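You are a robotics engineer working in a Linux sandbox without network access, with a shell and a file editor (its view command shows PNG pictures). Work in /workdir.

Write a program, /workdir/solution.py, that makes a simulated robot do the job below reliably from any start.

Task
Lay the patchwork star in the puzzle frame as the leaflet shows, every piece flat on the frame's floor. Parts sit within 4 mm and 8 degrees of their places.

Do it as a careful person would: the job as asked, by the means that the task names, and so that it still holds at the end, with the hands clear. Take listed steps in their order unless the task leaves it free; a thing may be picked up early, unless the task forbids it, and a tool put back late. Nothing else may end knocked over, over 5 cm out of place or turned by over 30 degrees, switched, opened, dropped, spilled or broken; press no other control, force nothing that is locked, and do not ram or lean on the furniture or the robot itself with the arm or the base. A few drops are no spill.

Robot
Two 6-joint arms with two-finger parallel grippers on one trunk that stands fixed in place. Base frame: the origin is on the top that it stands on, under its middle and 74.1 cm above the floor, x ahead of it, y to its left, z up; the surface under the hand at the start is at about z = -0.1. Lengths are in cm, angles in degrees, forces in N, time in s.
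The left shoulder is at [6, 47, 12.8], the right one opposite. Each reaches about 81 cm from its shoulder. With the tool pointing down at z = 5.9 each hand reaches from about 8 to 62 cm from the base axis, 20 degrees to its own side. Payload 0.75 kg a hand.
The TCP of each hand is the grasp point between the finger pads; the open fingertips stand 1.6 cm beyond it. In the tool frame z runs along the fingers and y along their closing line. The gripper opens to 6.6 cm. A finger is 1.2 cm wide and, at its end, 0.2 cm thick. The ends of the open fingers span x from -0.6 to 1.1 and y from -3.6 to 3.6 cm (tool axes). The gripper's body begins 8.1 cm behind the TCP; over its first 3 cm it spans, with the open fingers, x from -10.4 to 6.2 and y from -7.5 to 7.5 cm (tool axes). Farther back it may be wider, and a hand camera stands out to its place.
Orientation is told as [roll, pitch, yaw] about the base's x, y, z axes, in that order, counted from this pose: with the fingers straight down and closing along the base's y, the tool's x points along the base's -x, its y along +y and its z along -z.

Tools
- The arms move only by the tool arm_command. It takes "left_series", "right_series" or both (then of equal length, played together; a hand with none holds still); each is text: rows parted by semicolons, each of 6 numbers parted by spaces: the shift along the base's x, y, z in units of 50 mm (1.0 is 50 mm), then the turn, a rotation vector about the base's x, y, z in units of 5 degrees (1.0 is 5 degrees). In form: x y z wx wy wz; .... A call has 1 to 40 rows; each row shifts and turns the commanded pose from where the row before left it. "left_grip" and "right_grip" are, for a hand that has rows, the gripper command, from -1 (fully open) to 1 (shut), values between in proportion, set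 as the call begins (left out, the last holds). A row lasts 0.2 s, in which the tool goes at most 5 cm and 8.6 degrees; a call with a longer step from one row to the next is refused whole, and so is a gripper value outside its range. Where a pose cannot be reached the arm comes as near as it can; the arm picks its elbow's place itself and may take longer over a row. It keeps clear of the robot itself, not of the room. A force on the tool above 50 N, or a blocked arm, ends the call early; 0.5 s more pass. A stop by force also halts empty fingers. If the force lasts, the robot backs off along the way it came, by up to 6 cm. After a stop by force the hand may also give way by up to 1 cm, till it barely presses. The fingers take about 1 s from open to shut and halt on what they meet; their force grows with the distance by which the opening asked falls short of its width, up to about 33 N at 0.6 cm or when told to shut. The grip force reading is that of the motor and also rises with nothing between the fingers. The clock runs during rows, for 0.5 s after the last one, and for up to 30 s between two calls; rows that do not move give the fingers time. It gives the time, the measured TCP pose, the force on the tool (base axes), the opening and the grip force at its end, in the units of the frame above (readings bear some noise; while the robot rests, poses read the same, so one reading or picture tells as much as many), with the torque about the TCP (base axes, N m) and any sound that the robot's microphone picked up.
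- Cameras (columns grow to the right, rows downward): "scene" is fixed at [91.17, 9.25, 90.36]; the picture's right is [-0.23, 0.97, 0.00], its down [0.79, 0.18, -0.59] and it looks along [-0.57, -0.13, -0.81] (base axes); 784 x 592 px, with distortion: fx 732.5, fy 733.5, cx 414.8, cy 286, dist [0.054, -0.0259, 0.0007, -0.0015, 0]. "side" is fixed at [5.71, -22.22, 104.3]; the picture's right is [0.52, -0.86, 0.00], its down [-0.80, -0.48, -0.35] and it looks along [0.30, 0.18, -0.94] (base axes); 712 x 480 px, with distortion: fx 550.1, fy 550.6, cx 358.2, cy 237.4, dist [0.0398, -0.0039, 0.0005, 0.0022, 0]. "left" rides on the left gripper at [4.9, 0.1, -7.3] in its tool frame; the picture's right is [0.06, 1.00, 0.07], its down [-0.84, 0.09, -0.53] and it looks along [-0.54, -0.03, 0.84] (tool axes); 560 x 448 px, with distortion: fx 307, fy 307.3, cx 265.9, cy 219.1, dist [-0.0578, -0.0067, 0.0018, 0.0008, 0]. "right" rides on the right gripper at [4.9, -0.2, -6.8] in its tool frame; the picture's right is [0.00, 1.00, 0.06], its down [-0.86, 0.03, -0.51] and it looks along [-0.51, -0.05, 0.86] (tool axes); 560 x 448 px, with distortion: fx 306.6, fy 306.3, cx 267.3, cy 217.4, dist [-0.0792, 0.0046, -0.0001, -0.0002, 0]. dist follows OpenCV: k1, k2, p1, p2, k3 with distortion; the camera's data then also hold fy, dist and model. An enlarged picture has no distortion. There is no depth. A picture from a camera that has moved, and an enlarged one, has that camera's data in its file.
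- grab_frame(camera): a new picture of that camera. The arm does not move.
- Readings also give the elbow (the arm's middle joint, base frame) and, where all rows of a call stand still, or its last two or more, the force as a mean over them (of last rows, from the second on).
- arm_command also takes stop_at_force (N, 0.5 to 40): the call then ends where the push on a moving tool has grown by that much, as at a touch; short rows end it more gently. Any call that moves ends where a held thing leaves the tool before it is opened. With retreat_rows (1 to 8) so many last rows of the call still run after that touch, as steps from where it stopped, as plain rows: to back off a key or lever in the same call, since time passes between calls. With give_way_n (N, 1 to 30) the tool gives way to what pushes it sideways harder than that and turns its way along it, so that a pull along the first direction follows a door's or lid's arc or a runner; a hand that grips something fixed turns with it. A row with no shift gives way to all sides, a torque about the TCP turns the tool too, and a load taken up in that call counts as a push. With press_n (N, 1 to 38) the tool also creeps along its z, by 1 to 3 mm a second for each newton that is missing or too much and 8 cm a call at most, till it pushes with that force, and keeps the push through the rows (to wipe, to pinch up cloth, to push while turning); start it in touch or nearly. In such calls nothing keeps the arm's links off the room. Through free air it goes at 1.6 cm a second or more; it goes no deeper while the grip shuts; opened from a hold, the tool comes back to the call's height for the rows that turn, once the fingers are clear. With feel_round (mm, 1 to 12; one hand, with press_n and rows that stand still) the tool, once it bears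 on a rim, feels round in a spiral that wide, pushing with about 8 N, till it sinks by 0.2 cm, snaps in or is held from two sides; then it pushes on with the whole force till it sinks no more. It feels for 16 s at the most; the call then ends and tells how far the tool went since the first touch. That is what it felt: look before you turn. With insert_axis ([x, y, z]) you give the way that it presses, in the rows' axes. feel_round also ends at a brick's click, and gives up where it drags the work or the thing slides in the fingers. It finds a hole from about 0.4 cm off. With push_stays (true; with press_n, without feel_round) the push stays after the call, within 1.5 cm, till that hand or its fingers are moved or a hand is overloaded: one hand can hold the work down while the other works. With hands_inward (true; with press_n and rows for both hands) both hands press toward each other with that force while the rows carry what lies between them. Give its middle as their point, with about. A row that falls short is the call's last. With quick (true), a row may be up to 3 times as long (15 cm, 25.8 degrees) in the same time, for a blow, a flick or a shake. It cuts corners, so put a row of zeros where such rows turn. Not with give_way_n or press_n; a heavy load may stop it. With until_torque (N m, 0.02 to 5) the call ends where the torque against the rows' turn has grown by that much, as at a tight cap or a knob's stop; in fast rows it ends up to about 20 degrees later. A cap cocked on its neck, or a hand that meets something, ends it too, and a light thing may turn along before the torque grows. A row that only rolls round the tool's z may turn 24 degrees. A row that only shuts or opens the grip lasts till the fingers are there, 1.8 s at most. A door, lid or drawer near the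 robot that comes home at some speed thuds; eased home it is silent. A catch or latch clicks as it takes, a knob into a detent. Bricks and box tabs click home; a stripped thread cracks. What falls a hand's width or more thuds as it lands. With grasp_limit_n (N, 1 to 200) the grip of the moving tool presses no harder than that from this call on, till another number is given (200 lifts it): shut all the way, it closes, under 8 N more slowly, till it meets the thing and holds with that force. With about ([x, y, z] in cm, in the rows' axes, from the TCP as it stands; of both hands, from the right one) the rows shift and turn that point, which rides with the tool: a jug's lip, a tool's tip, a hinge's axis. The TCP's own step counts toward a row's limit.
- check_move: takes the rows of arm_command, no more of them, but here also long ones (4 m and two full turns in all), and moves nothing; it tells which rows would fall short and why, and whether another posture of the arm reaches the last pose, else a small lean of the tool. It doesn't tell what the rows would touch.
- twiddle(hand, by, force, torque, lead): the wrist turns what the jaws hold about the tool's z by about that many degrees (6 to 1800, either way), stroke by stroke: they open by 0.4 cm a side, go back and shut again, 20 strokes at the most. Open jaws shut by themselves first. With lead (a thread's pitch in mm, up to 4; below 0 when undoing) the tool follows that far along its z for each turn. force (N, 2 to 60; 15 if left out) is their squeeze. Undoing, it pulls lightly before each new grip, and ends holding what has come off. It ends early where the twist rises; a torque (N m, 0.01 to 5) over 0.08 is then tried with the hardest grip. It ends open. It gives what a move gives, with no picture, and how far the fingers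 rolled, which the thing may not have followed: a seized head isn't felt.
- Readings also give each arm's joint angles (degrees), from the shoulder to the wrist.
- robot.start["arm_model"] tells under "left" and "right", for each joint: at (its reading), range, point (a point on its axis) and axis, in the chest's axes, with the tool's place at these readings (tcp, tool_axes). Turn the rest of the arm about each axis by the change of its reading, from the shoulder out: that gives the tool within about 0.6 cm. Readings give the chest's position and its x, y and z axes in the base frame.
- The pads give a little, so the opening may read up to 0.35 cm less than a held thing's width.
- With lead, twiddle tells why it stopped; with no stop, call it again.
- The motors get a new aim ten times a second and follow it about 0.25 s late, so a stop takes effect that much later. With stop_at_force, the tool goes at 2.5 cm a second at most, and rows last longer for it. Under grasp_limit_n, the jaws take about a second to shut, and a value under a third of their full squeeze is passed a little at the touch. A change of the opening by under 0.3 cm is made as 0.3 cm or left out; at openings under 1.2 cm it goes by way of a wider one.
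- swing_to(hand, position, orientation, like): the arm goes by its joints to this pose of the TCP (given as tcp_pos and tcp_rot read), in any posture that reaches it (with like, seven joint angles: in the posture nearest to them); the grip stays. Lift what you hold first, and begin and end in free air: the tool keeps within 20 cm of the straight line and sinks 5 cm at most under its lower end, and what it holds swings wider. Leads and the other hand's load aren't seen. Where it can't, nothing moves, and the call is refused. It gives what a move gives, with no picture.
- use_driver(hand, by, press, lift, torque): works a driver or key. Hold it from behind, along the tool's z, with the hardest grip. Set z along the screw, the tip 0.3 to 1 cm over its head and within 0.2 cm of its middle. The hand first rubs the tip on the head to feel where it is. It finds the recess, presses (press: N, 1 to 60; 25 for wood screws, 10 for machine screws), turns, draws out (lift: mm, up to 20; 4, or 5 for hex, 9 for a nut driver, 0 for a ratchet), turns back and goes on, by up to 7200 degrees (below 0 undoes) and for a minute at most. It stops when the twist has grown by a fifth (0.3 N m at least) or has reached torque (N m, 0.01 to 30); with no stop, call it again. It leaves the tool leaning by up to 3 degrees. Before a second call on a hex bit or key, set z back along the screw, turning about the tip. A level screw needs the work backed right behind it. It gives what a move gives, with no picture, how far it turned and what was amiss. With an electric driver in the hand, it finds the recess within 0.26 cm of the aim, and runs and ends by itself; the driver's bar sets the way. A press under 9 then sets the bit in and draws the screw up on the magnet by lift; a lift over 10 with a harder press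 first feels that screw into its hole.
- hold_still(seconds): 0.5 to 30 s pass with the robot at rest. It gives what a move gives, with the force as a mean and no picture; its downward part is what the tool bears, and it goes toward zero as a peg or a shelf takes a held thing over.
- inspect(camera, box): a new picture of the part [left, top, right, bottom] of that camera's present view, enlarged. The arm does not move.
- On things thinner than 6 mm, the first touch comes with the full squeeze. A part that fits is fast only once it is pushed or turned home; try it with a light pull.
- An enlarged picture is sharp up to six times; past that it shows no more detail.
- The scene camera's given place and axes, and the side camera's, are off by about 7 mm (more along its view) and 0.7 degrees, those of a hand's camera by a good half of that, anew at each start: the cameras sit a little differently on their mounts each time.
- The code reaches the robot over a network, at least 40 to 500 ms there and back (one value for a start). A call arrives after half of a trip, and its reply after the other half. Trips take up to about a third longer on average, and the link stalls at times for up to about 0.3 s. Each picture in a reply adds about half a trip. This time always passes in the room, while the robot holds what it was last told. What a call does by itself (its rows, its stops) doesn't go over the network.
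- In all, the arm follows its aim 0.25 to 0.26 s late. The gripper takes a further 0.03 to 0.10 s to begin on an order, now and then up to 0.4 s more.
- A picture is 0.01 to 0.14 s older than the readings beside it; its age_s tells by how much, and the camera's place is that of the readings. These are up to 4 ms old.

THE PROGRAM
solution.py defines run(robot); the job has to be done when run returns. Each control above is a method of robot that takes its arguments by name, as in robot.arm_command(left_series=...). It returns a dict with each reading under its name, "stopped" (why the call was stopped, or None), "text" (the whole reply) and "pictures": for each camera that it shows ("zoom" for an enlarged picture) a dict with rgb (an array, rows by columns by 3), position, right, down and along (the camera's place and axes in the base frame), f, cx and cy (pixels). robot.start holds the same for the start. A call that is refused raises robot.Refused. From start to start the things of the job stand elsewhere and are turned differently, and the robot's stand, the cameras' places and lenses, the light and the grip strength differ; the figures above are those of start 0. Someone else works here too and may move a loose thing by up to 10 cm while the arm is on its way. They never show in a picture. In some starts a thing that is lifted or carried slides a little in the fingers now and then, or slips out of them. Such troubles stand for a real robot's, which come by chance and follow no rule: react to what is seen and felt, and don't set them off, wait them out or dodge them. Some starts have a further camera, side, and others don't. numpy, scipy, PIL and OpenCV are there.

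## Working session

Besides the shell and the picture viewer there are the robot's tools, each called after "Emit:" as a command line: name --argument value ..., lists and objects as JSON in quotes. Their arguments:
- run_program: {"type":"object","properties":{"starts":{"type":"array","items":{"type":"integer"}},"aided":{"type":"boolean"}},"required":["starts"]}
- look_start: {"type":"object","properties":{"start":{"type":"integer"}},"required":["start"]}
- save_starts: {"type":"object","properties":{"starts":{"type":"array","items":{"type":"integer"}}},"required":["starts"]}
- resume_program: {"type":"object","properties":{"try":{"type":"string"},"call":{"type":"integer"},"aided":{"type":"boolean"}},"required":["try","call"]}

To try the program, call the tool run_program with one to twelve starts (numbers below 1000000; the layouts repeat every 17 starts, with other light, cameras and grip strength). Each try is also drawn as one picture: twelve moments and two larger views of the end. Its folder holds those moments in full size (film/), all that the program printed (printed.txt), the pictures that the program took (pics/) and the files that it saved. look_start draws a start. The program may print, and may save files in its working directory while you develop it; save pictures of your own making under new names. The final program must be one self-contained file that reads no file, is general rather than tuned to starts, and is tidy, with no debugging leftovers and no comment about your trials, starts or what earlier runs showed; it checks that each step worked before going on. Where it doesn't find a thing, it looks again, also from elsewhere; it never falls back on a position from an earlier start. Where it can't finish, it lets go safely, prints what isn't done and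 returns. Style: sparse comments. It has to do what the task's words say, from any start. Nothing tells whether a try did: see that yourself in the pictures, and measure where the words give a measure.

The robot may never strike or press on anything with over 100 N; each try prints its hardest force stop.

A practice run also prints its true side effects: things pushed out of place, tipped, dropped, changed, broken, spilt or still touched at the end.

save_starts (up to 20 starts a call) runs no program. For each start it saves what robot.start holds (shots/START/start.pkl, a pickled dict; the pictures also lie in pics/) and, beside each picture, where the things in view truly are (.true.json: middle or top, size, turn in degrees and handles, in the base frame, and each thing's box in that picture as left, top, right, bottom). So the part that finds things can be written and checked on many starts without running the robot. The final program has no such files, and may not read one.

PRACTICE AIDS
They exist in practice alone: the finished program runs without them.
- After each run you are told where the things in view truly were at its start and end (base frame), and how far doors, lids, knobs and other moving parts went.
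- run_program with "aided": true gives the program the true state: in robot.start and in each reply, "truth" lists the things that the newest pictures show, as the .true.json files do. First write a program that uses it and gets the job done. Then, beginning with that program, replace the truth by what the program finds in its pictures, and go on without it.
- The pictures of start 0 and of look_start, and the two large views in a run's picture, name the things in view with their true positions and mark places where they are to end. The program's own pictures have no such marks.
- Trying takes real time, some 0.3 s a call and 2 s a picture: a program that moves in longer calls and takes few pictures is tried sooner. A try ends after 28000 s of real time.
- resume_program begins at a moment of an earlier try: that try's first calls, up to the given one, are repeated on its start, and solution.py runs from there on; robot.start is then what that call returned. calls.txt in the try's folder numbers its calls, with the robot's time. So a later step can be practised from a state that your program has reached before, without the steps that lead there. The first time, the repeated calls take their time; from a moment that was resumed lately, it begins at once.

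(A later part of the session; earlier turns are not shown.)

```bash
cd /workdir && cat src/e_scene.py src/f_plan.py
```

```text
class Scene:
    """The frame and the pieces as last seen. Each sight of the frame also calibrates the arm, by a Kalman filter
    whose state is both arms' errors, the frame's place and yaw, and the size of a cell."""

    def __init__(self, arms):
        self.arms = arms
        self.cell = 4.5
        self.frame = None
        self.pieces = []
        self.cov = np.diag(np.r_[Arm.ERRORS, Arm.ERRORS, 0, 0, 1.0, 0, 0.06] ** 2)
        self.sighted_from = {arm: arm.read for arm in arms}

    @property
    def table_z(self):
        return self.frame.pose[2, 3] - FRAME_HEIGHT * self.cell if self.frame else 0.0

    def place_of(self, slot, shift=np.zeros(3)):
        return self.frame.pose @ pose((slot.place[:3, 3] + shift) * self.cell, slot.place[:3, :3])

    def in_frame(self, place):
        return np.abs(apply(inverse(self.frame.pose), place[:3, 3])[:2]).max() < FRAME_OUTER * self.cell

    def frame_doubt(self, shift, yaw):
        return np.diag(np.r_[np.zeros(len(self.cov) - 5), shift, shift, 0, yaw * DEG, 0] ** 2)

    def sight_frame(self, arm, view, guess=None):
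        """Fits the frame and what lies in it, where it was or at a guess. False if the picture disagrees."""
        end = (self.arms.index(arm) + 1) * len(Arm.ERRORS)
        moved = step_between(self.sighted_from[arm], arm.read)
        keep, fresh = np.ones(len(self.cov)), np.zeros(len(self.cov))
        keep[end - 6:end] = np.exp(-0.03 - norm(moved[:3]) / 15 - norm(moved[3:]))
        fresh[end - 6:end] = Arm.PASSING ** 2
        cov = self.cov * np.outer(keep, keep) + np.diag(fresh * (1 - keep ** 2))
        frame = Body("frame", self.frame.pose if guess is None else guess)
        if guess is not None:
            cov += self.frame_doubt(3, 6)
        laid = {piece: Body(piece.kind, frame.pose @ inverse(self.frame.pose) @ piece.pose)
                for piece in self.pieces if self.in_frame(piece.pose)}

        tool, middle = arm.pose[:3, 3], frame.pose[:3, 3]
        slopes = np.zeros((6, len(cov)))
        slopes[:, end - len(Arm.ERRORS):end] = arm.effects(arm.read)
        slopes[:3, -5:] = -np.c_[np.eye(3), np.cross(UP, tool - middle), view.pose[:3, 3] - middle]
        slopes[5, -2] = -1
        doubt = slopes @ cov @ slopes.T
        fitted = copy(view)
        spreads = {frame: np.zeros((6, 6))} | {body: spread_of(0.05, 0.01, 0.2, 1) for body in laid.values()}
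        reach = (30, 12, 4) if np.trace(doubt) > 0.2 else (14, 4)
        edges, remaining = fit(fitted, spreads, [], self.cell, reach, np.linalg.cholesky(doubt), tool)
        good = np.concatenate([edge.good for edge in edges.values()])
        if good.sum() < 30 or max(good.mean(), edges[frame].support() * (edges[frame].sides_found() > 3)) < 0.65:
            return False
        if guess is not None and edges[frame].sides_found() < 5:
            return False

        gain = cov @ slopes.T @ np.linalg.inv(doubt)
        self.cov = cov - gain @ (doubt - remaining) @ gain.T
        into, cell = inverse(frame.pose), self.cell
        seen = into @ fitted.pose
        arm.errors[-6:] *= keep[end - 1]
        for _ in range(3):
            camera = frame.pose @ pose(seen[:3, 3] * self.cell / cell, seen[:3, :3])
            change = gain @ step_between(arm.pose, camera @ inverse(arm.camera.seat))
            for each, part in zip(self.arms, change[:-5].reshape(2, -1)):
                each.errors += part
            frame.pose = stepped(frame.pose, np.r_[change[-5:-2], UP * change[-2]])
            self.cell *= 1 + change[-1]
        for piece, body in laid.items():
            piece.pose = frame.pose @ inverse(self.frame.pose) @ piece.pose
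        self.frame, self.sighted_from[arm], view.pose = frame, arm.read, arm.pose @ arm.camera.seat
        return True

    def spot_frame(self, arm, view):
        """Looks for the frame anywhere in the picture."""
        if self.frame and self.sight_frame(arm, view):
            return True
        scales = (1,) if self.pieces else (0.92, 1, 1.08)
        for guess in frame_guesses(view, self.table_z + FRAME_HEIGHT * self.cell, self.cell, scales):
            if self.frame:
                before = yaw_of(self.frame.pose)
                guess = flat(*guess[:3, 3], before + wrap(yaw_of(guess) - before, np.pi / 2))
            if self.sight_frame(arm, view, guess):
                return True
        return False

    def resting_height(self, place):
        if self.in_frame(place):
            return self.frame.pose[2, 3] + (THICKNESS - FRAME_DEPTH) * self.cell
        return self.table_z + THICKNESS * self.cell + 0.3

    def measure(self, view, kind, guess, others):
        """The pose of a piece near the guess, lying flat if that fits the picture; None if it is not there."""
        others = [self.frame, *others]
        level = flat(*guess[:2, 3], self.resting_height(guess), yaw_of(guess))
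        spread = spread_of(0.5, 0.02, 0.2, 10) if self.in_frame(guess) else spread_of(0.5, 0.4, 0.8, 10)
        best = refit(view, kind, level, others, self.cell, spread, 0.7)
        if best.support() < 0.85:
            askew = refit(view, kind, guess, others, self.cell, spread_of(0.5, 0.5, 12, 10), 0.8)
            if askew.support() > best.support() + 0.12:
                best = askew
        return best.body.pose if looks_right(view, best, self.cell) else None

    def update(self, view, kinds=()):
        """Measures the pieces in plain sight, forgets those that are gone and looks for the missing ones.
        Returns the pieces that it saw."""
        seen = []
        for piece in list(self.pieces):
            distance = norm(piece.pose[:3, 3] - view.pose[:3, 3])
            if view.slant(piece.pose[:3, 3]) > 48 * DEG or distance > 1.5 * piece.seen_from:
                continue
            share = Edges(view, piece, [self.frame, *self.pieces], self.cell, 1).share
            if share < 0.55:
                continue
            found = self.measure(view, piece.kind, piece.pose, [other for other in self.pieces if other is not piece])
            if found is not None:
                piece.pose, piece.seen_from = found, distance
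                seen.append(piece)
            elif share > 0.7 and view.shows(apply(piece.pose, [UP * KNOB_HEIGHT * self.cell]))[0]:
                self.pieces.remove(piece)
        wanted = [kind for kind in COUNTS if kind in kinds or self.missing(kind)]
        for kind, guess in piece_guesses(view, self.table_z + 0.35 * self.cell, self.cell, wanted):
            guess = pose(view.on_level(view.project(guess[None, :3, 3]), self.resting_height(guess))[0], guess[:3, :3])
            found = None if self.known(guess) else self.measure(view, kind, guess, self.pieces)
            if found is not None and not self.known(found):
                seen.append(Body(kind, found, norm(found[:3, 3] - view.pose[:3, 3])))
                self.pieces.append(seen[-1])
        return seen

    def known(self, place):
        return any(norm(piece.pose[:2, 3] - place[:2, 3]) < 0.4 * self.cell for piece in self.pieces)

    def missing(self, kind):
        return sum(piece.kind == kind for piece in self.pieces) < COUNTS[kind]

    def in_the_way(self, slot, piece):
        outline = Body(slot.kind, self.place_of(slot)).footprint(self.cell)
        return [other for other in self.pieces
                if other is not piece and gap_between(outline, other.footprint(self.cell)) < -0.3]

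    def offset(self, piece, slot, shift=np.zeros(3)):
        """How far a piece is from its slot: across, in height, in tilt and in yaw."""
        local = inverse(self.place_of(slot, shift)) @ piece.pose
        return np.abs([norm(local[:2, 3]), local[2, 3], tilt_of(local), wrap(yaw_of(local), piece.period)])

    def occupant(self, slot):
        for piece in self.pieces:
            if piece.kind == slot.kind and (self.offset(piece, slot) < (0.33, 0.15, 2.5 * DEG, 5 * DEG)).all():
                return piece
        return None


YAWS = np.radians(np.arange(0, 360, 10))
LEANS = np.radians([0, -10, 10, -20, 20, -28, 30])
PAD = np.array([0.28, 0, 0.9])
GRIP_HEIGHT = 0.26
GRIP_OPENING = 2.5
GRIPPER_BODY = raised(rim_points(np.array([[-10.4, -7.5], [6.5, -7.5], [6.5, 7.5], [-10.4, 7.5]]), 0, 4), -8.1)
Plan = namedtuple("Plan", "cost arm piece grip place slot")


class Planner:
    """Chooses arms, grips, viewpoints and paths."""

    def __init__(self, scene, room):
        self.scene, self.room = scene, room

    def crowding(self, tools):
        body = GRIPPER_BODY @ np.swapaxes(tools[..., :3, :3], -1, -2) + tools[..., None, :3, 3]
        return 0.5 * np.maximum(self.room.intrusion(body) + 1, 0) ** 2

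    def viewpoint(self, arm, target, distance, yaw, slant=0.0):
        """A tool pose that has the target in the free part of the picture."""
        axes = tool_axes(yaw + YAWS[:, None], np.radians(np.arange(-20, 51, 10)))
        rays = axes @ unit(np.array([-0.36, 0, 1]))
        tools = pose(target - distance * rays - axes @ arm.camera.seat[:3, 3], axes)
        cost = (arm.chain.strain(tools) + wrap(YAWS)[:, None] ** 2 + ((np.arccos(-rays[..., 2]) - slant) / 0.6) ** 2
                + self.crowding(tools) + np.maximum(self.scene.table_z + 9 - tools[..., 2, 3], 0) * 100)
        if cost.min() > 100 and distance < 60:
            return self.viewpoint(arm, target, distance + 5, yaw, slant)
        if np.isinf(cost.min()):
            raise Trouble("no view of that place is in reach")
        return tools[np.unravel_index(cost.argmin(), cost.shape)]

    def path(self, arm, goal):
        """Readings that lead to the goal, bowed away from whatever stands near the way."""
        path = arm.chain.arc(arm.read, arm.reading_at(goal))
        bow = np.sin(np.pi * eased(len(path)))[:, None]
        options = []
        for shift in product((0, -4, 4, -9, 9), (0, -6, 6), (0, 8)):
            tools = shifted(path, bow * shift)
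            options.append((self.crowding(tools).max() + np.minimum(arm.chain.strain(tools), 60).mean()
                            + 0.05 * norm(np.multiply(shift, (1, 1, 4))), tools))
        return min(options, key=itemgetter(0))[1]

    def grips(self):
        return pose(UP * GRIP_HEIGHT * self.scene.cell, tool_axes(YAWS[:, None], LEANS)) @ pose(-PAD)

    def grip_costs(self, arm, piece, place):
        """How awkward each grip is with the piece at this place."""
        tools, cell = place @ self.grips(), self.scene.cell
        cost = (np.maximum(arm.chain.strain(tools), arm.chain.strain(shifted(tools, 6 * UP)))
                + self.crowding(tools) + 0.2 * np.abs(LEANS / 0.35) + 0.4 * (LEANS / 0.35) ** 4)
        for other in self.scene.pieces:
            if other is not piece and norm(other.pose[:3, 3] - place[:3, 3]) < 6:
                knob = apply(other.pose, UP * KNOB_HEIGHT * cell) - tools[..., :3, 3]
                x, y, z = np.einsum("...i,...ij->j...", knob, tools[..., :3, :3])
                depth = np.maximum(1.6 - z, 0)
                room = np.hypot(np.maximum(np.abs(x - PAD[0]) - 0.5 - 0.3 * depth, 0),
                                np.maximum(np.abs(y) - GRIP_OPENING / 2 - 0.15 - 0.41 * depth, 0))
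                cost = cost + 12 * np.maximum(KNOB_RADIUS * cell + 0.7 - room, 0) ** 2
        return cost

    def direct(self, piece, slot):
        plans = []
        for arm in self.scene.arms:
            taking = self.grip_costs(arm, piece, piece.pose)
            for yaw in np.arange(0, 6, piece.period):
                place = self.scene.place_of(slot) @ flat(0, 0, 0, yaw)
                cost = taking + self.grip_costs(arm, piece, place)
                way = 0.01 * norm(place[:3, 3] - piece.pose[:3, 3]) + 0.05 * abs(wrap(yaw_of(place) - yaw_of(piece.pose)))
                plans.append(Plan(cost.min() + way, arm, piece, self.grips().reshape(-1, 4, 4)[cost.argmin()], place, slot))
        return min(plans, key=itemgetter(0))

    def by_way_of_a_stop(self, piece, slots):
        """A plan to set the piece down where it can be taken again, turned or by the other arm."""
        scene, cell = self.scene, self.scene.cell
        others = [other for other in scene.pieces if other is not piece]
        radius = norm(piece.outline).max() * cell
        stops = list(raised(self.room.bare_spots([scene.frame, *others], cell, radius + 0.5), scene.table_z + THICKNESS * cell))
        stops = sorted(stops, key=lambda stop: abs(stop[1]) + 0.3 * abs(stop[0] - 25))[:60]
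        middle = np.r_[scene.frame.pose[:2, 3], scene.resting_height(scene.frame.pose)]
        if all(gap_between(circle(radius, 16) + middle[:2], other.footprint(cell)) > 0.7 for other in others):
            stops.append(middle)
        turned = (np.arange(len(YAWS))[:, None] + np.arange(len(YAWS))) % len(YAWS)
        taking = {arm: self.grip_costs(arm, piece, piece.pose) for arm in scene.arms}
        laying = {arm: np.min([self.grip_costs(arm, piece, scene.place_of(slot) @ flat(0, 0, 0, yaw))
                               for slot in slots for yaw in np.arange(0, 6, piece.period)], 0) for arm in scene.arms}
        plans = [Plan(np.inf, None, piece, None, None, None)]
        for stop in stops:
            there = {arm: self.grip_costs(arm, piece, pose(stop))[turned] for arm in scene.arms}
            onward = np.min([(there[arm] + laying[arm]).min((1, 2)) for arm in scene.arms], 0)
            way = 0.01 * (norm(stop - piece.pose[:3, 3]) + norm(stop - middle))
            for arm in scene.arms:
                cost = there[arm] + taking[arm] + onward[:, None, None]
                yaw, *grip = np.unravel_index(cost.argmin(), cost.shape)
                plans.append(Plan(cost.min() + way + 2, arm, piece, self.grips()[tuple(grip)], flat(*stop, YAWS[yaw]), None))
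        return min(plans, key=itemgetter(0))

    def next_move(self, pieces, slots):
        """The easiest move of the best pairing of pieces and slots; a piece astray in the frame goes first."""
        plans = [[self.direct(piece, slot) for slot in slots] for piece in pieces]
        for row in plans:
            row[:] = [plan._replace(cost=np.inf) if self.scene.in_the_way(plan.slot, plan.piece) else plan for plan in row]
        pairs = zip(*linear_sum_assignment([[min(plan.cost, 5) for plan in row] for row in plans]))
        plan = min((plans[row][column] for row, column in pairs),
                   key=lambda plan: (not self.scene.in_frame(plan.piece.pose), plan.cost))
        if plan.cost > 2.5:
            plan = min(plan, self.by_way_of_a_stop(plan.piece, [plan.slot]), key=itemgetter(0))
        if plan.cost > 40:
            raise Trouble(f"a {plan.piece.kind} piece or its place is out of reach")
        return plan
```

```bash
cd /workdir && cat src/g_job.py; cat dev/build.sh dev/trace_tail.py dev/hooks.py
```

```text
class Job:
    CARRY = 4.2

    def __init__(self, robot):
        self.arms = [Arm(robot, "left"), Arm(robot, "right")]
        self.scene, self.room = Scene(self.arms), Room()
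        self.planner = Planner(self.scene, self.room)
        self.slots = None
        self.out = sorted(self.arms, key=lambda arm: -abs(arm.read[1, 3]))
        self.held = None

    def travel(self, arm, goal):
        """Takes the hand to a pose above the work, with the other arm out of the way."""
        self.park(but=arm)
        self.out = [arm]
        self.cross(arm, goal)

    def cross(self, arm, goal):
        level = self.scene.table_z + (1 + 0.55 * (self.held is not None)) * self.scene.cell + 3
        if arm.pose[2, 3] < level - 0.5:
            arm.glide(shifted(arm.pose, UP * (level - arm.pose[2, 3])), 1.2)
        above = shifted(goal, UP * max(level - goal[2, 3], 0))
        arm.trace(self.planner.path(arm, above))
        if goal[2, 3] < level - 0.3:
            arm.glide(goal, 1.0)

    def park(self, but=None):
        for arm in [arm for arm in self.out if arm is not but]:
            self.cross(arm, pose(arm.chain.shoulder + (24, 0, 12), TOOL_DOWN))
            self.out.remove(arm)

    def aim_camera(self, arm, target, distance, yaw=None, slant=0.0):
        yaw = yaw_of(arm.pose[:3, :3] @ TOOL_DOWN) if yaw is None else yaw
        self.travel(arm, self.planner.viewpoint(arm, np.asarray(target, float), distance, yaw, slant))

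    def look_at(self, arm, *where):
        self.aim_camera(arm, *where)
        return arm.look()

    def sweep(self, arm, turn_by):
        """Takes the camera over the arm's half of the table, stop by stop."""
        side = np.sign(arm.chain.shoulder[1])
        for x, y in ((22, 52), (42, 52), (42, 33), (22, 33), (22, 14), (42, 14), (34, -3)):
            self.aim_camera(arm, (x, side * y, 0), 36, turn_by - side * np.pi / 2)
            yield arm.picture(), arm.read

    def find_frame(self, arm):
        """Looks for the frame where it was, then all round that place."""
        last = self.scene.frame.pose[:3, 3] if self.scene.frame else np.array([34.0, 0, 2])
        for index, (x, y) in enumerate(((0, 0), (0, -9), (9, 0), (0, 9), (-9, 0), (0, -20), (0, 20))):
            heading = np.arctan2(*(last - arm.chain.shoulder)[1::-1]) + 0.8 * (-1) ** index
            if self.scene.spot_frame(arm, self.look_at(arm, last + (x, y, 0), 30, heading if index else None)):
                return
        raise Trouble("the frame is not to be seen")

    def calibrate(self, arm, views):
        for distance, turn_by in views:
            middle = self.scene.frame.pose[:3, 3]
            heading = np.arctan2(*(middle - arm.chain.shoulder)[1::-1])
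            if not self.scene.spot_frame(arm, self.look_at(arm, middle, distance, heading + turn_by * DEG, 20 * DEG)):
                self.find_frame(arm)

    def read_leaflet(self, arm):
        middle = self.scene.frame.pose[:3, 3]
        for (x, y), distance in product(((24, -8), (24, 6), (24, -22), (32, -8), (14, -8)), (28, 20)):
            self.slots = read_leaflet(self.look_at(arm, middle + (x, y, 6), distance, 0.0, 55 * DEG))
            if self.slots:
                return
        raise Trouble("the leaflet could not be read")

    def prepare(self):
        pictures = []
        for arm in self.arms:
            taken, readings = zip(*self.sweep(arm, 0))
            arm.camera = HandCamera(taken, readings, arm.opening)
            pictures += [(arm, picture) for picture in taken]
            self.find_frame(arm)
            self.calibrate(arm, ((27, -70), (38, 0), (27, 80)))
        views = [arm.view_of(picture) for arm, picture in pictures]
        for view in views:
            self.scene.update(view, COUNTS)
        self.room.add(views, self.scene.table_z, self.scene.frame, self.scene.pieces, self.scene.cell)
        self.read_leaflet(self.arms[-1])
        for arm in self.arms[::-1]:
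            self.calibrate(arm, ((17, 30), (17, -120)))

    def approach(self, slots):
        """Plans a move and looks closely at its piece, until plan and picture agree."""
        scene, seen, looker = self.scene, [], None
        for _ in range(6):
            laid = [scene.occupant(slot) for slot in self.slots]
            pieces = [piece for piece in scene.pieces if piece.kind == slots[0].kind and piece not in laid]
            if not pieces:
                break
            plan = self.planner.next_move(pieces, slots)
            if plan.arm is looker and plan.piece in seen:
                return plan
            looker, plan.piece.seen_from = plan.arm, np.inf
            yaw = yaw_of((plan.piece.pose @ plan.grip)[:3, :3] @ TOOL_DOWN)
            seen = scene.update(self.look_at(looker, plan.piece.pose[:3, 3], 19, yaw, 15 * DEG))
        raise Trouble(f"no {slots[0].kind} piece is to be found")

    def take(self, plan):
        arm, piece, scene = plan.arm, plan.piece, self.scene
        self.travel(arm, piece.pose @ shifted(plan.grip, 3.3 * UP))
        arm.grip(GRIP_OPENING)
        for height, tolerance in ((2.2, within(0.15, 0.4, 1.5, 1.5)), (0, within(0.13, 0.13, 1.2, 1.5))):
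            self.sight_piece(arm, piece, spread_of(0.3, 0.1, 0.5, 2))
            arm.settle(piece.pose @ shifted(plan.grip, height * UP), tolerance)
        self.sight_piece(arm, piece, spread_of(0.15, 0.05, 0.3, 1))
        arm.grip(0)
        if abs(arm.opening - 2 * KNOB_RADIUS * scene.cell) > 0.5:
            raise Trouble("the fingers missed the knob")
        self.sight_piece(arm, piece, spread_of(0.2, 0.05, 1, 3))
        scene.pieces.remove(piece)
        self.held = Body(piece.kind, inverse(arm.pose) @ piece.pose)

    def sight_piece(self, arm, piece, spread):
        others = [other for other in self.scene.pieces if other is not piece]
        edges = refit(arm.look(), piece.kind, piece.pose, others, self.scene.cell, spread, 2 * spread[0, 0])
        if edges.support() < 0.6 or edges.sides_found() < 2:
            raise Trouble("the piece is not where it was")
        piece.pose = edges.body.pose

    def sight_held(self, arm):
        """Measures how the piece sits in the fingers. Returns the view of everything else."""
        view, cell = arm.look(), self.scene.cell
        guess = arm.pose @ self.held.pose
        edges = refit(view, self.held.kind, guess, [], cell, spread_of(0.05, 0.03, 0.5, 1), 0.2)
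        if edges.support() < 0.8:
            slid = refit(view, self.held.kind, guess, [], cell, spread_of(0.3, 0.3, 6, 8), 0.9)
            edges = max(edges, slid, key=Edges.support)
        if edges.support() < 0.5 or arm.opening < 0.5:
            raise Trouble("the piece is not in the fingers as it was")
        self.held.pose = inverse(arm.pose) @ edges.body.pose
        view.cover(edges.body, cell)
        return view

    def lay(self, plan):
        arm, slot, scene = plan.arm, plan.slot, self.scene
        turned = flat(0, 0, 0, yaw_of(inverse(scene.place_of(slot)) @ plan.place))
        rim = THICKNESS * scene.cell
        exact = 0.12 if slot.offset.any() else 0.05

        def goal(offset, height):
            return shifted(scene.place_of(slot, slot.outward + offset), height * UP) @ turned @ inverse(self.held.pose)

        def sight():
            if not scene.sight_frame(arm, self.sight_held(arm)):
                raise Trouble("the frame is not where it was")

        self.travel(arm, goal(slot.offset, self.CARRY))
        sight()
        arm.settle(goal(slot.offset, self.CARRY - 0.6), within(0.2, 0.4, 1.5, 1))
        arm.glide(goal(slot.offset, rim + 0.8))
        sight()
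        arm.settle(goal(slot.offset, rim + 0.35), within(exact, 0.12, 0.8, 0.5), 20)
        arm.inch(goal(slot.offset, rim - 0.2), within(exact, 0.15, 1.2, 0.5))
        arm.settle(goal(slot.offset, 0.3), within(0.15, 0.15, 1.2, 0.6), 5)
        if slot.offset.any():
            sight()
            arm.settle(goal(0, 0.25), within(0.06, 0.15, 1.2, 0.5))
        arm.settle(goal(0, 0.03), within(0.1, 0.1, 1.5, 0.7), 3)
        self.release(arm)

    def set_down(self, plan):
        arm = plan.arm
        self.travel(arm, shifted(plan.place, self.CARRY * UP) @ inverse(self.held.pose))
        view = self.sight_held(arm)
        if self.scene.in_frame(plan.place) and not self.scene.sight_frame(arm, view):
            raise Trouble("the frame is not where it was")
        goal = plan.place @ inverse(self.held.pose)
        arm.glide(shifted(goal, 1.5 * UP))
        arm.glide(shifted(goal, 0.5 * UP))
        arm.settle(shifted(goal, 0.05 * UP), within(0.3, 0.1, 1.5, 3), 4)
        self.release(arm)

    def release(self, arm):
        """Lets go, backs off and looks at how the piece lies."""
        scene = self.scene
        piece, self.held = Body(self.held.kind, arm.pose @ self.held.pose), None
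        scene.pieces.append(piece)
        scene.cov += scene.frame_doubt(0.1, 0.5)
        arm.grip(GRIP_OPENING)
        arm.glide(shifted(arm.pose, 3 * UP))
        arm.grip(Arm.OPEN)
        view = self.look_at(arm, piece.pose[:3, 3], 18, None, 15 * DEG)
        if scene.in_frame(piece.pose) and not scene.sight_frame(arm, view):
            raise Trouble("the frame is not where it was")
        scene.update(view)

    def open_slots(self):
        return [slot for slot in self.slots if not self.scene.occupant(slot)]

    def build(self):
        for _ in range(40):
            slots = self.open_slots()
            if not slots:
                return
            plan = self.approach([slot for slot in slots if slot.kind == slots[0].kind])
            self.take(plan)
            (self.lay if plan.slot else self.set_down)(plan)


def run(robot):
    job = Job(robot)
    job.prepare()
    job.build()
    job.park()
#!/bin/bash
# build.sh [final] | build.sh dev "extra python"
cd /workdir
cat src/*.py > solution.py
if [ "$1" != final ]; then
python - "$2" <<'PY'
import sys
t=open('/workdir/dev/trace_tail.py').read().replace("exec(open('/workdir/dev/hooks.py').read())",open('/workdir/dev/hooks.py').read())
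open('/workdir/solution.py','a').write(t+sys.argv[1]+'\n')
PY
fi
python -c "import solution" && wc -l solution.py; rm -rf __pycache__


# ---- development tail ----
import pickle as _pk, time as _tm, traceback as _tb, os as _os
np.set_printoptions(precision=2, suppress=True, linewidth=200)
_KIND={'puzzle frame':'frame','large square':'yellow','small square':'green','large triangle':'white','red triangle':'red','blue triangle':'blue'}
class _Rec:
    def __init__(s, robot):
        s.r=robot; s.start=robot.start; s.Refused=robot.Refused; s.calls=[]; s.t=0; s.truth=robot.start.get('truth')
    def __getattr__(s, name):
        def f(**kw):
            try: r=getattr(s.r,name)(**kw)
            except s.Refused as e:
                s.calls.append((name,kw,str(e))); raise
            q=dict(r); q['pictures']={c:{k:v for k,v in p.items() if k!='rgb'} for c,p in r.get('pictures',{}).items()}
            s.calls.append((name,kw,q)); s.t=r.get('t',s.t)
            if name=='grab_frame': s.truth=r.get('truth')
            else: s.last=r
            return r
        return f
_G={}
def _log(*a):
    r=_G['rec']; print('[%d %.0fs]'%(len(r.calls),r.t),*a,file=_G['out'],flush=True)
def _hook(cls,name,before=None,after=None):
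    f=getattr(cls,name)
    def g(s,*a,**k):
        m=before(s,*a,**k) if before else None
        r=f(s,*a,**k)
        if after: after(s,m,r,*a,**k)
        return r
    setattr(cls,name,g)
def _pp(p): return '(%.2f %.2f %.2f y%.0f t%.1f)'%(*p[:3,3],yaw_of(p)/DEG,tilt_of(p)/DEG)
def _tbody(t):
    k=_KIND[t['name']]; z0,z1=t['foot_top_z']; P=flat(*t['centre'][:2],z1 if k=='frame' else z0+(z1-z0)*THICKNESS/(THICKNESS+KNOB_HEIGHT),t['yaw']*DEG)
    if 'tri' in t['name']: P=P@pose([-t['size'][0]/6,-t['size'][0]/6,0])
    b=Body(k,P); b.tilt=t['tilt']; return b
def _vs(b):
    T=[_tbody(t) for t in _G['rec'].truth or [] if _KIND.get(t['name'])==b.kind]
    if not T: return ''
    t=min(T,key=lambda t:norm(t.pose[:3,3]-b.pose[:3,3]))
    return 'vs truth %s %.1f tilt %s'%(b.pose[:3,3]-t.pose[:3,3],wrap(yaw_of(b.pose)-yaw_of(t.pose),b.period)/DEG,t.tilt)
exec(open('/workdir/dev/hooks.py').read())
_run=run
def run(robot, out='trace.txt', save=True):
    rec=_G['rec']=_Rec(robot); _G['out']=open(out,'w'); t0=_tm.time(); c0=_tm.process_time()
    try: _run(rec)
    except Exception as e:
        _log(_tb.format_exc()); print('CRASH',repr(e))
    finally:
        _log('real %.0f cpu %.0f pics %d'%(_tm.time()-t0,_tm.process_time()-c0,sum(c[0]=='grab_frame' for c in rec.calls)))
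        if save: _pk.dump((robot.start,rec.calls),open('rec.pkl','wb'))
def _d(s): return np.r_[s[:3]*10,s[3:]/DEG].round(1)
_hook(Job,'__init__',after=lambda s,*a:_G.update(job=s))
_hook(Trouble,'__init__',before=lambda s,*a:_log('TROUBLE',*a))
_fit=fit
def fit(view,*a,**k):
    r=_fit(view,*a,**k); _G['fit']=(view,r[0]); return r
def _ed():
    e=_G['fit'][1]; g=np.concatenate([x.good for x in e.values()]); f=next(iter(e.values()))
    return 'sup %.2f n%d sides %d all %.2f n%d'%(f.support(),f.count,f.sides_found(),g.mean() if len(g) else 0,len(g))
_hook(Scene,'sight_frame',before=lambda s,arm,*a:inverse(s.frame.pose)@arm.pose if s.frame else None,
      after=lambda s,m,r,arm,view,guess=None:_log('  frame',arm.side[0],'guess' if guess is not None else '',r,_ed(),*((_d(step_between(m,inverse(s.frame.pose)@arm.pose)) if m is not None else '','cell %.3f'%s.cell,_pp(s.frame.pose)) if r else ())))
def _prep(s,*a):
    for arm in s.arms: _log(arm.side,'seat',arm.camera.seat[:3,3]-arm.camera.told_seat[:3,3],arm.camera.grey,arm.errors[:6]/DEG)
    r=_G['rec']; r.truth=r.start.get('truth')
    _log('cell',s.scene.cell,r.truth and r.truth[0]['size'][0]/2/FRAME_OUTER,_vs(s.scene.frame),'first',s.slots[8].kind,'pieces',len(s.scene.pieces))
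    for p in s.scene.pieces: _log('   ',p.kind,_pp(p.pose),_vs(p))
_hook(Job,'prepare',after=_prep)
def _take(s,p):
    g=p.grip[:3,:3]@TOOL_DOWN
    _log('TAKE',p.piece.kind,p.arm.side,_pp(p.piece.pose),'->',_pp(p.place),'slot',s.slots.index(p.slot) if p.slot else None,'cost %.2f yaw %.0f lean %.0f'%(p.cost,yaw_of(g)/DEG,np.arcsin(g[2,0])/DEG),_vs(p.piece))
def _knob(s): return 'knob %s axis %s'%(((apply(s.held.pose,UP*GRIP_HEIGHT*s.scene.cell)-PAD)*10).round(1),(s.held.pose[:2,2]/DEG).round(1))
_hook(Job,'take',before=_take,after=lambda s,m,r,p:_log('  held',p.arm.opening,_knob(s)))
_hook(Job,'sight_piece',before=lambda s,arm,p,*a:p.pose,after=lambda s,m,r,arm,p,*a:_log('  piece',_ed(),_d(step_between(m,p.pose))))
_hook(Job,'sight_held',before=lambda s,*a:s.held.pose,after=lambda s,m,r,*a:_log('  inhand',_ed(),_d(step_between(m,s.held.pose)),_knob(s)))
_hook(Arm,'settle',before=lambda s,*a:len(_G['rec'].calls),after=lambda s,m,r,goal,*a:_log('    settle',r,len(_G['rec'].calls)-m,_d(step_between(s.pose,goal)),_G['rec'].last[s.side+'_wrist_force']))
def _rel(s,m,r,*a):
    sc=s.scene; P=[p for p in sc.pieces if p.kind==m[0]]
    if not P: return _log('LAID lost')
    p=min(P,key=lambda p:norm(p.pose[:3,3]-m[1][:3,3])); sl=min([x for x in s.slots if x.kind==p.kind],key=lambda x:sc.offset(p,x)[0])
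    _log('LAID',p.kind,'moved',_d(step_between(m[1],p.pose)),'off',sc.offset(p,sl)*[10,10,1/DEG,1/DEG],'from aim %.1f'%(sc.offset(p,sl,sl.outward)[0]*10),'open',len(s.open_slots()),'known',len(sc.pieces),_vs(p),'frame',_vs(sc.frame))
_hook(Job,'release',before=lambda s,arm,*a:(s.held.kind,arm.pose@s.held.pose),after=_rel)
```

```bash
cd /workdir && cat src/a_geo.py src/b_vis.py
```

```text
"""Lays the patchwork star in its frame, guided by the hand cameras. Lengths in cm, angles in radians."""
from collections import namedtuple
from copy import copy
from itertools import product
from operator import itemgetter

import cv2
import numpy as np
from scipy import ndimage
from scipy.optimize import linear_sum_assignment
from scipy.spatial.transform import Rotation

DEG = np.pi / 180
UP = np.array([0.0, 0.0, 1.0])
TOOL_DOWN = np.diag([-1.0, 1.0, -1.0])

# The puzzle's proportions, in cells of its 4 x 4 grid.
INSET = 0.0073
THICKNESS = 0.2
KNOB_HEIGHT = 0.42
KNOB_RADIUS = 0.138
FRAME_OUTER = 2.411
FRAME_INNER = 2.02
FRAME_HEIGHT = 0.489
FRAME_DEPTH = 0.156
COUNTS = {"yellow": 1, "green": 4, "red": 4, "blue": 4, "white": 4}


class Trouble(Exception):
    """A step did not work."""


def turn(vector):
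    return cv2.Rodrigues(np.asarray(vector, float))[0]


def turn_of(matrix):
    return Rotation.from_matrix(matrix[:3, :3]).as_rotvec()


def about(axis, angle):
    cross = np.cross(np.eye(3), np.eye(3)["xyz".index(axis)])
    angle = np.asarray(angle)[..., None, None]
    return np.eye(3) + np.sin(angle) * cross + (1 - np.cos(angle)) * (cross @ cross)


def pose(position=(0, 0, 0), rotation=np.eye(3)):
    result = np.zeros(np.broadcast_shapes(np.shape(position)[:-1], rotation.shape[:-2]) + (4, 4))
    result[..., :3, :3], result[..., :3, 3], result[..., 3, 3] = rotation, position, 1
    return result


def flat(x, y, z, yaw):
    return pose((x, y, z), turn(UP * yaw))


def inverse(p):
    return pose(-p[:3, :3].T @ p[:3, 3], p[:3, :3].T)


def apply(p, points):
    return np.asarray(points, float) @ p[:3, :3].T + p[:3, 3]


def shifted(p, shift):
    return pose(p[..., :3, 3] + shift, p[..., :3, :3])


def stepped(p, step):
    """The pose shifted and turned about its own origin, in the world's axes."""
    return pose(p[:3, 3] + step[:3], turn(step[3:]) @ p[:3, :3])


def step_between(a, b):
    return np.r_[b[:3, 3] - a[:3, 3], turn_of(b @ inverse(a))]


def nudge(step):
    return pose(step[:3], turn(step[3:]))


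def within(across, height, tilt, yaw):
    return np.array([across, across, height, tilt * DEG, tilt * DEG, yaw * DEG])


def yaw_of(p):
    return np.arctan2(p[1, 0] - p[0, 1], p[0, 0] + p[1, 1])


def tilt_of(p):
    return np.arccos(np.clip(p[2, 2], -1, 1))


def wrap(angle, period=2 * np.pi):
    return (angle + period / 2) % period - period / 2


def norm(v):
    return np.linalg.norm(v, axis=-1)


def unit(v):
    return v / (norm(v)[..., None] + 1e-12)


def raised(points, z=0.0):
    return np.c_[points, np.full(len(points), z)]


def square(half):
    return half * np.array([[-1.0, -1], [1, -1], [1, 1], [-1, 1]])


def triangle(leg):
    return (leg - INSET * (2 + 2 ** 0.5)) * np.array([[-1.0, -1], [2, -1], [-1, 2]]) / 3


def circle(radius, count=10):
    angles = np.arange(count) * 2 * np.pi / count
    return radius * np.c_[np.cos(angles), np.sin(angles)]


def sides(polygon):
    """Outward normals and offsets of an anticlockwise convex polygon."""
    normals = unit(np.roll(polygon, -1, 0) - polygon) @ np.array([[0.0, -1], [1, 0]])
    return normals, (normals * polygon).sum(1)


def rim_points(polygon, offset, count, trim=0.0):
    """Points along each side of a polygon, set outward by the offset."""
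    shares = np.linspace(trim, 1 - trim, count)[:, None, None]
    return (polygon + shares * (np.roll(polygon, -1, 0) - polygon) + offset * sides(polygon)[0]).reshape(-1, 2)


def gap_between(a, b):
    """Widest separation of two convex polygons across one of their sides; negative if they overlap."""
    return max(((q @ n.T).min(0) - d).max() for q, (n, d) in ((a, sides(b)), (b, sides(a))))


OUTLINES = {"green": square(0.5 - INSET), "white": triangle(2 ** 0.5), "red": triangle(1),
            "blue": triangle(1), "yellow": square(1 - INSET), "frame": square(FRAME_OUTER)}
WALLS = [np.array([[-FRAME_OUTER, FRAME_INNER], [FRAME_OUTER, FRAME_INNER], [FRAME_OUTER, FRAME_OUTER],
                   [-FRAME_OUTER, FRAME_OUTER]]) @ turn(UP * k * np.pi / 2)[:2, :2].T for k in range(4)]


class Body:
    """A piece or the frame; its pose is that of the middle of its top face."""

    def __init__(self, kind, place, seen_from=np.inf):
        self.kind = kind
        self.pose = place
        self.seen_from = seen_from
        self.outline = OUTLINES[kind]
        self.period = np.pi / 2 if len(self.outline) == 4 else 2 * np.pi

    def loops(self):
        return [self.outline, square(FRAME_INNER)[::-1]] if self.kind == "frame" else [self.outline]

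    def prisms(self):
        if self.kind == "frame":
            return [(wall, -FRAME_HEIGHT, 0) for wall in WALLS]
        return [(self.outline, -THICKNESS, 0), (circle(KNOB_RADIUS * 1.05), 0, KNOB_HEIGHT)]

    def footprint(self, cell):
        return apply(self.pose, raised(self.outline) * cell)[:, :2]


class Slot:
    """A piece's place in the frame, in cells. Pieces are laid a little outward to leave room for the last one."""

    # Role: place, yaw, outward shift, and the offset at which the piece is lowered before it slides home.
    ROLES = {"corner": ((1.5, 1.5), 0, (0.025, 0.025), (-0.12, -0.12)),
             "side": ((0, 5 / 3), 45, (0, 0.025), (0, -0.12)),
             "left": ((-2 / 3, 4 / 3), 0, (-0.018, 0.04), (0.06, -0.15)),
             "right": ((2 / 3, 4 / 3), 90, (0.018, 0.04), (-0.06, -0.15)),
             "middle": ((0, 0), 0, (0, 0), (0, 0))}

    def __init__(self, kind, role, quarter):
        place, yaw, outward, offset = self.ROLES[role]
        turned = flat(0, 0, 0, quarter * np.pi / 2)
        self.kind = kind
        self.place = turned @ flat(*place, THICKNESS - FRAME_DEPTH, yaw * DEG)
        self.outward, self.offset = apply(turned, raised([outward, offset]))


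def star(left, right):
    """The slots in the leaflet's order, given the colours left and right of the topmost large triangle."""
    steps = zip(("green", "white", left, right, "yellow"), Slot.ROLES)
    return [Slot(kind, role, quarter) for kind, role in steps for quarter in range(COUNTS[kind])]


# Hue, its tolerance and least saturation of each colour, in white-balanced log colour.
COLOURS = {"green": (140, 26, 0.13), "red": (26, 30, 0.2), "blue": (249, 35, 0.14),
           "yellow": (77, 18, 0.24), "frame": (52, 36, 0.08), "knob": (69, 18, 0.14)}
TO_OPPONENT = np.array([[1 / 3, 1 / 3, 1 / 3], [0.7071, -0.7071, 0], [0.4082, 0.4082, -0.8165]], np.float32).T


def ramp(value, low, high):
    return np.clip((value - low) / (high - low), 0, 1)


def opponent(rgb):
    """Log brightness, red-green and yellow-blue."""
    return np.log(rgb + 6) @ TO_OPPONENT


def likeness(colour, kind):
    saturation = np.hypot(colour[..., 1], colour[..., 2])
    if kind == "white":
        return ramp(saturation, 0.2, 0.1)
    hue, tolerance, least = COLOURS[kind]
    off = np.abs(wrap(np.arctan2(colour[..., 2], colour[..., 1]) - hue * DEG)) / DEG
    return ramp(off, 1.3 * tolerance, 0.7 * tolerance) * ramp(saturation, 0.7 * least, 1.3 * least)


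def sample(image, pixels):
    grid = np.asarray(pixels, np.float32).reshape(-1, pixels.shape[-2], 2)
    found = cv2.remap(image, grid, None, cv2.INTER_LINEAR, borderMode=cv2.BORDER_REPLICATE)
    return found.reshape(pixels.shape[:-1] + image.shape[2:])


class View:
    """A picture with its lens, the camera's estimated pose and a mask of the usable pixels."""

    def __init__(self, picture, grey=(0, 0, 0)):
        self.rgb = cv2.GaussianBlur(picture["rgb"].astype(np.float32), (0, 0), 0.7)
        self.grey = np.array(grey, np.float32)
        self.focal = np.array([picture["f"], picture.get("fy", picture["f"])])
        self.centre = np.array([picture["cx"], picture["cy"]])
        self.dist = np.array(picture.get("dist", np.zeros(5)), float)
        axes = np.array([picture["right"], picture["down"], picture["along"]]).T
        self.pose = pose(picture["position"], Rotation.from_matrix(axes).as_matrix())
        self.clear = np.zeros(self.rgb.shape[:2], np.float32)
        self.clear[2:-2, 2:-2] = 1

    def colours(self, rgb=None):
        return opponent(self.rgb if rgb is None else rgb) - self.grey

    def project(self, points):
        local = apply(inverse(self.pose), points)
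        x, y = np.moveaxis(np.clip(local[..., :2] / np.maximum(local[..., 2:], 1e-3), -30, 30), -1, 0)
        k1, k2, p1, p2, k3 = self.dist
        r2 = np.minimum(x * x + y * y, 2.6)
        radial = 1 + r2 * (k1 + r2 * (k2 + r2 * k3)) + 2 * np.clip(p1 * y + p2 * x, -0.01, 0.01)
        return np.stack([x * radial + p2 * r2, y * radial + p1 * r2], -1) * self.focal + self.centre

    def rays(self, pixels):
        points = ((np.asarray(pixels, float) - self.centre) / self.focal).reshape(-1, 1, 2)
        return raised(cv2.undistortPoints(points, np.eye(3), self.dist)[:, 0], 1) @ self.pose[:3, :3].T

    def on_level(self, pixels, z):
        rays, eye = self.rays(pixels), self.pose[:3, 3]
        return eye + rays * ((z - eye[2]) / np.minimum(rays[:, 2:], -1e-3))

    def shows(self, points):
        return sample(self.clear, self.project(points)) > 0.99

    def slant(self, points):
        offset = self.pose[:3, 3] - points
        return np.arctan2(norm(offset[..., :2]), offset[..., 2])

    def cover(self, body, cell):
        """Takes a body out of the usable pixels."""
        for polygon, low, high in body.prisms():
            rim = rim_points(polygon, 0.03, 5)
            pixels = self.project(apply(body.pose, np.r_[raised(rim, low), raised(rim, high)] * cell))
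            cv2.fillConvexPoly(self.clear, cv2.convexHull(pixels.astype(np.int32)), 0)


def hidden(view, points, body, cell, margin, knob_only=False):
    """Which points lie behind the body."""
    into = inverse(body.pose)
    eye, ends = apply(into, view.pose[:3, 3]) / cell, apply(into, points) / cell
    result = np.zeros(len(points), bool)
    for polygon, low, high in body.prisms():
        if knob_only and high <= 0:
            continue
        normals, offsets = sides(polygon)
        normals = np.vstack([raised(normals), UP, -UP])
        offsets = np.r_[offsets + margin, high + margin if high > 0 else -0.03, -low]
        room, rate = offsets - normals @ eye, (ends - eye) @ normals.T
        reach = room / np.where(np.abs(rate) < 1e-9, 1e-9, rate)
        result |= np.where(rate < 0, reach, 0).max(1) < np.minimum(np.where(rate >= 0, reach, 1).min(1), 1)
    return result


class Edges:
    """The places where a picture shows the outline of a body's top face, near where it is expected."""

    def __init__(self, view, body, others, cell, reach):
        self.body = body
        self.local, along, self.side = self._outline_points(view, cell)
        axes, points = body.pose[:3, :3], apply(body.pose, self.local * cell)
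        both = np.r_[points, points - axes[:, 2] * THICKNESS * cell]
        visible = view.shows(both)
        for other in others:
            near = "frame" in (body.kind, other.kind) or norm(other.pose[:3, 3] - body.pose[:3, 3]) < 2.6 * cell
            if near and visible.any():
                visible &= ~hidden(view, both, other, cell, 0.025, other is body)
        keep, foot_shows = visible.reshape(2, -1)
        self.share = keep.mean()
        self.local, self.side, along, points = self.local[keep], self.side[keep], along[keep], points[keep]
        self.count = len(points)
        self.good = np.zeros(self.count, bool)
        if not self.count:
            return
        self.pixels = view.project(points)
        tangents = unit(view.project(points + 0.02 * along @ axes.T) - self.pixels)
        self.normals = tangents @ np.array([[0.0, 1], [-1, 0]])
        flank = ((view.project(both[len(keep):][keep]) - self.pixels) * self.normals).sum(1)
        self._search(view, tangents, np.clip(flank, 0, 25)[:, None], foot_shows[keep, None], reach)

    def _outline_points(self, view, cell):
        local, along, side = [], [], []
        for loop in self.body.loops():
            for a, b in zip(raised(loop), raised(np.roll(loop, -1, 0))):
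                distance = norm(apply(self.body.pose, (a + b) / 2 * cell) - view.pose[:3, 3])
                count = int(np.clip(norm(b - a) * cell * view.focal[0] / distance / 5, 8, 70))
                trim = 0.06 / norm(b - a)
                local.append(a + np.linspace(trim, 1 - trim, count)[:, None] * (b - a))
                along.append(np.tile(unit(b - a), (count, 1)))
                side.append(np.full(count, len(side)))
        return np.vstack(local), np.vstack(along), np.concatenate(side)

    def _search(self, view, tangents, flank, foot_shows, reach):
        """Scores each step of colour across the outline, as the face's edge and as the foot of its flank."""
        kind = self.body.kind
        steps = np.arange(-reach - 4, reach + 5 + int(flank.max()))
        line = self.pixels[:, None] + steps[:, None] * self.normals[:, None]
        rgb = sum(sample(view.rgb, line + s * tangents[:, None]) for s in (-1.5, 0, 1.5)) / 3
        colour = view.colours(rgb)
        like, light = likeness(colour, kind), colour[..., 0]
        change = norm(np.roll(rgb, -1, 1) - np.roll(rgb, 1, 1))
        before, after = np.roll(change, 1, 1), np.roll(change, -1, 1)
        inner_like, inner_light = np.roll(like, 3, 1), np.roll(light, 2, 1)
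        outer_like, outer_light = np.roll(like, -3, 1), np.roll(light, -2, 1)
        strength = change / (rgb.mean(-1) + 25)
        peak = (change >= before) & (change > after) & (strength > 0.035) & (sample(view.clear, line) > 0.99)
        place = steps + np.clip(0.5 * (before - after) / (before + after - 2 * change - 1e-6), -0.5, 0.5)
        own = light[(like > 0.5) & (steps < max(-1, reach - 8))]
        shade = (np.percentile(own, 85 if kind == "white" else 60) if own.size else 5.0) - inner_light
        bright = ramp(shade, 0.55, 0.15) if kind == "white" else ramp(shade, 0.9, 0.2)
        darker, ends = ramp(inner_light - outer_light, 0, 0.08), ramp(inner_like - outer_like, 0.1, 0.5)
        wide = flank > 5
        if kind == "frame":
            top, foot = np.where(wide, darker, np.maximum(darker, ends)), 0 * ends
        else:
            goes_on = darker if kind == "white" else 0.3 * darker + outer_like * (0.25 + 0.45 * darker)
            top = np.where(wide & foot_shows, goes_on, np.maximum(darker, ends * ((flank < 1) | ~foot_shows)))
            foot = ends * foot_shows * np.where(wide, 0.6, 1 - darker)
        self.offset = np.c_[place, place - flank]
        self.score = np.c_[top * bright, foot] * np.tile(np.tanh(strength / 0.25) * peak * inner_like, 2)
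        self.score *= np.abs(self.offset) <= reach + 0.5

    def residuals(self, view, cell, width):
        """Distances to the best edges, their weights and their derivatives by the points' places."""
        points = apply(self.body.pose, self.local * cell)
        here = view.project(points)
        slope = np.stack([((view.project(points + 1e-3 * axis) - here) * self.normals).sum(1) / 1e-3
                          for axis in np.eye(3)], 1)
        miss = self.offset - ((here - self.pixels) * self.normals).sum(1)[:, None]
        merit = self.score / (1 + (miss / width) ** 2) ** 2
        best = np.arange(self.count), merit.argmax(1)
        self.miss = miss[best]
        self.good = (np.abs(self.miss) < 1.5) & (self.score[best] > 0.05)
        return self.miss, merit[best], slope, points

    def support(self):
        return self.good.mean() if self.count else 0.0

    def sides_found(self):
        return int((np.bincount(self.side[self.good]) >= 3).sum())


def fit(view, spreads, others, cell, reach, camera_spread=np.zeros((6, 6)), pivot=np.zeros(3)):
    """Moves the bodies and the camera, within their spreads, onto the edges in the picture.

    A spread is a matrix whose columns are the likely shifts and turns: a body's in its own axes, the camera's in
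    the world's axes about the pivot. Returns each body's edges and the camera's covariance.
    """
    size = 6 + 6 * len(spreads)
    total, everything = np.zeros(size), list(dict.fromkeys([*spreads, *others]))
    for span in reach:
        edges = {body: Edges(view, body, everything, cell, span) for body in spreads}
        for width in np.geomspace(1.5 * span, max(1.5, span / 6), 7):
            normal, pull = np.eye(size), -total
            for index, (body, edge) in enumerate(edges.items(), 1):
                if not edge.count:
                    continue
                miss, weight, slope, points = edge.residuals(view, cell, width)
                own, columns = slope @ body.pose[:3, :3], np.r_[:6, 6 * index:6 * index + 6]
                rows = np.c_[-np.c_[slope, np.cross(points - pivot, slope)] @ camera_spread,
                             np.c_[own, np.cross(edge.local * cell, own)] @ spreads[body]]
                weighted = rows.T * weight / (1 + (width / 3) ** 2)
                normal[np.ix_(columns, columns)] += weighted @ rows
                pull[columns] += weighted @ miss
            step = np.linalg.solve(normal, pull)
            total += step
            view.pose = pose(pivot) @ nudge(camera_spread @ step[:6]) @ pose(-pivot) @ view.pose
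            for (body, spread), part in zip(spreads.items(), step[6:].reshape(-1, 6)):
                body.pose = body.pose @ nudge(spread @ part)
    return edges, camera_spread @ np.linalg.inv(normal)[:6, :6] @ camera_spread.T


def spread_of(across, height, tilt, yaw):
    return np.diag(within(across, height, tilt, yaw))


def refit(view, kind, guess, others, cell, spread, doubt):
    """A piece fitted to the picture from a guess that may be `doubt` off; its edges hold it as their body."""
    body = Body(kind, guess)
    span = int(np.clip(doubt * view.focal[0] / norm(guess[:3, 3] - view.pose[:3, 3]), 5, 40))
    return fit(view, {body: spread}, others, cell, (span, span // 2, 4) if span > 12 else (span, 4))[0][body]
```

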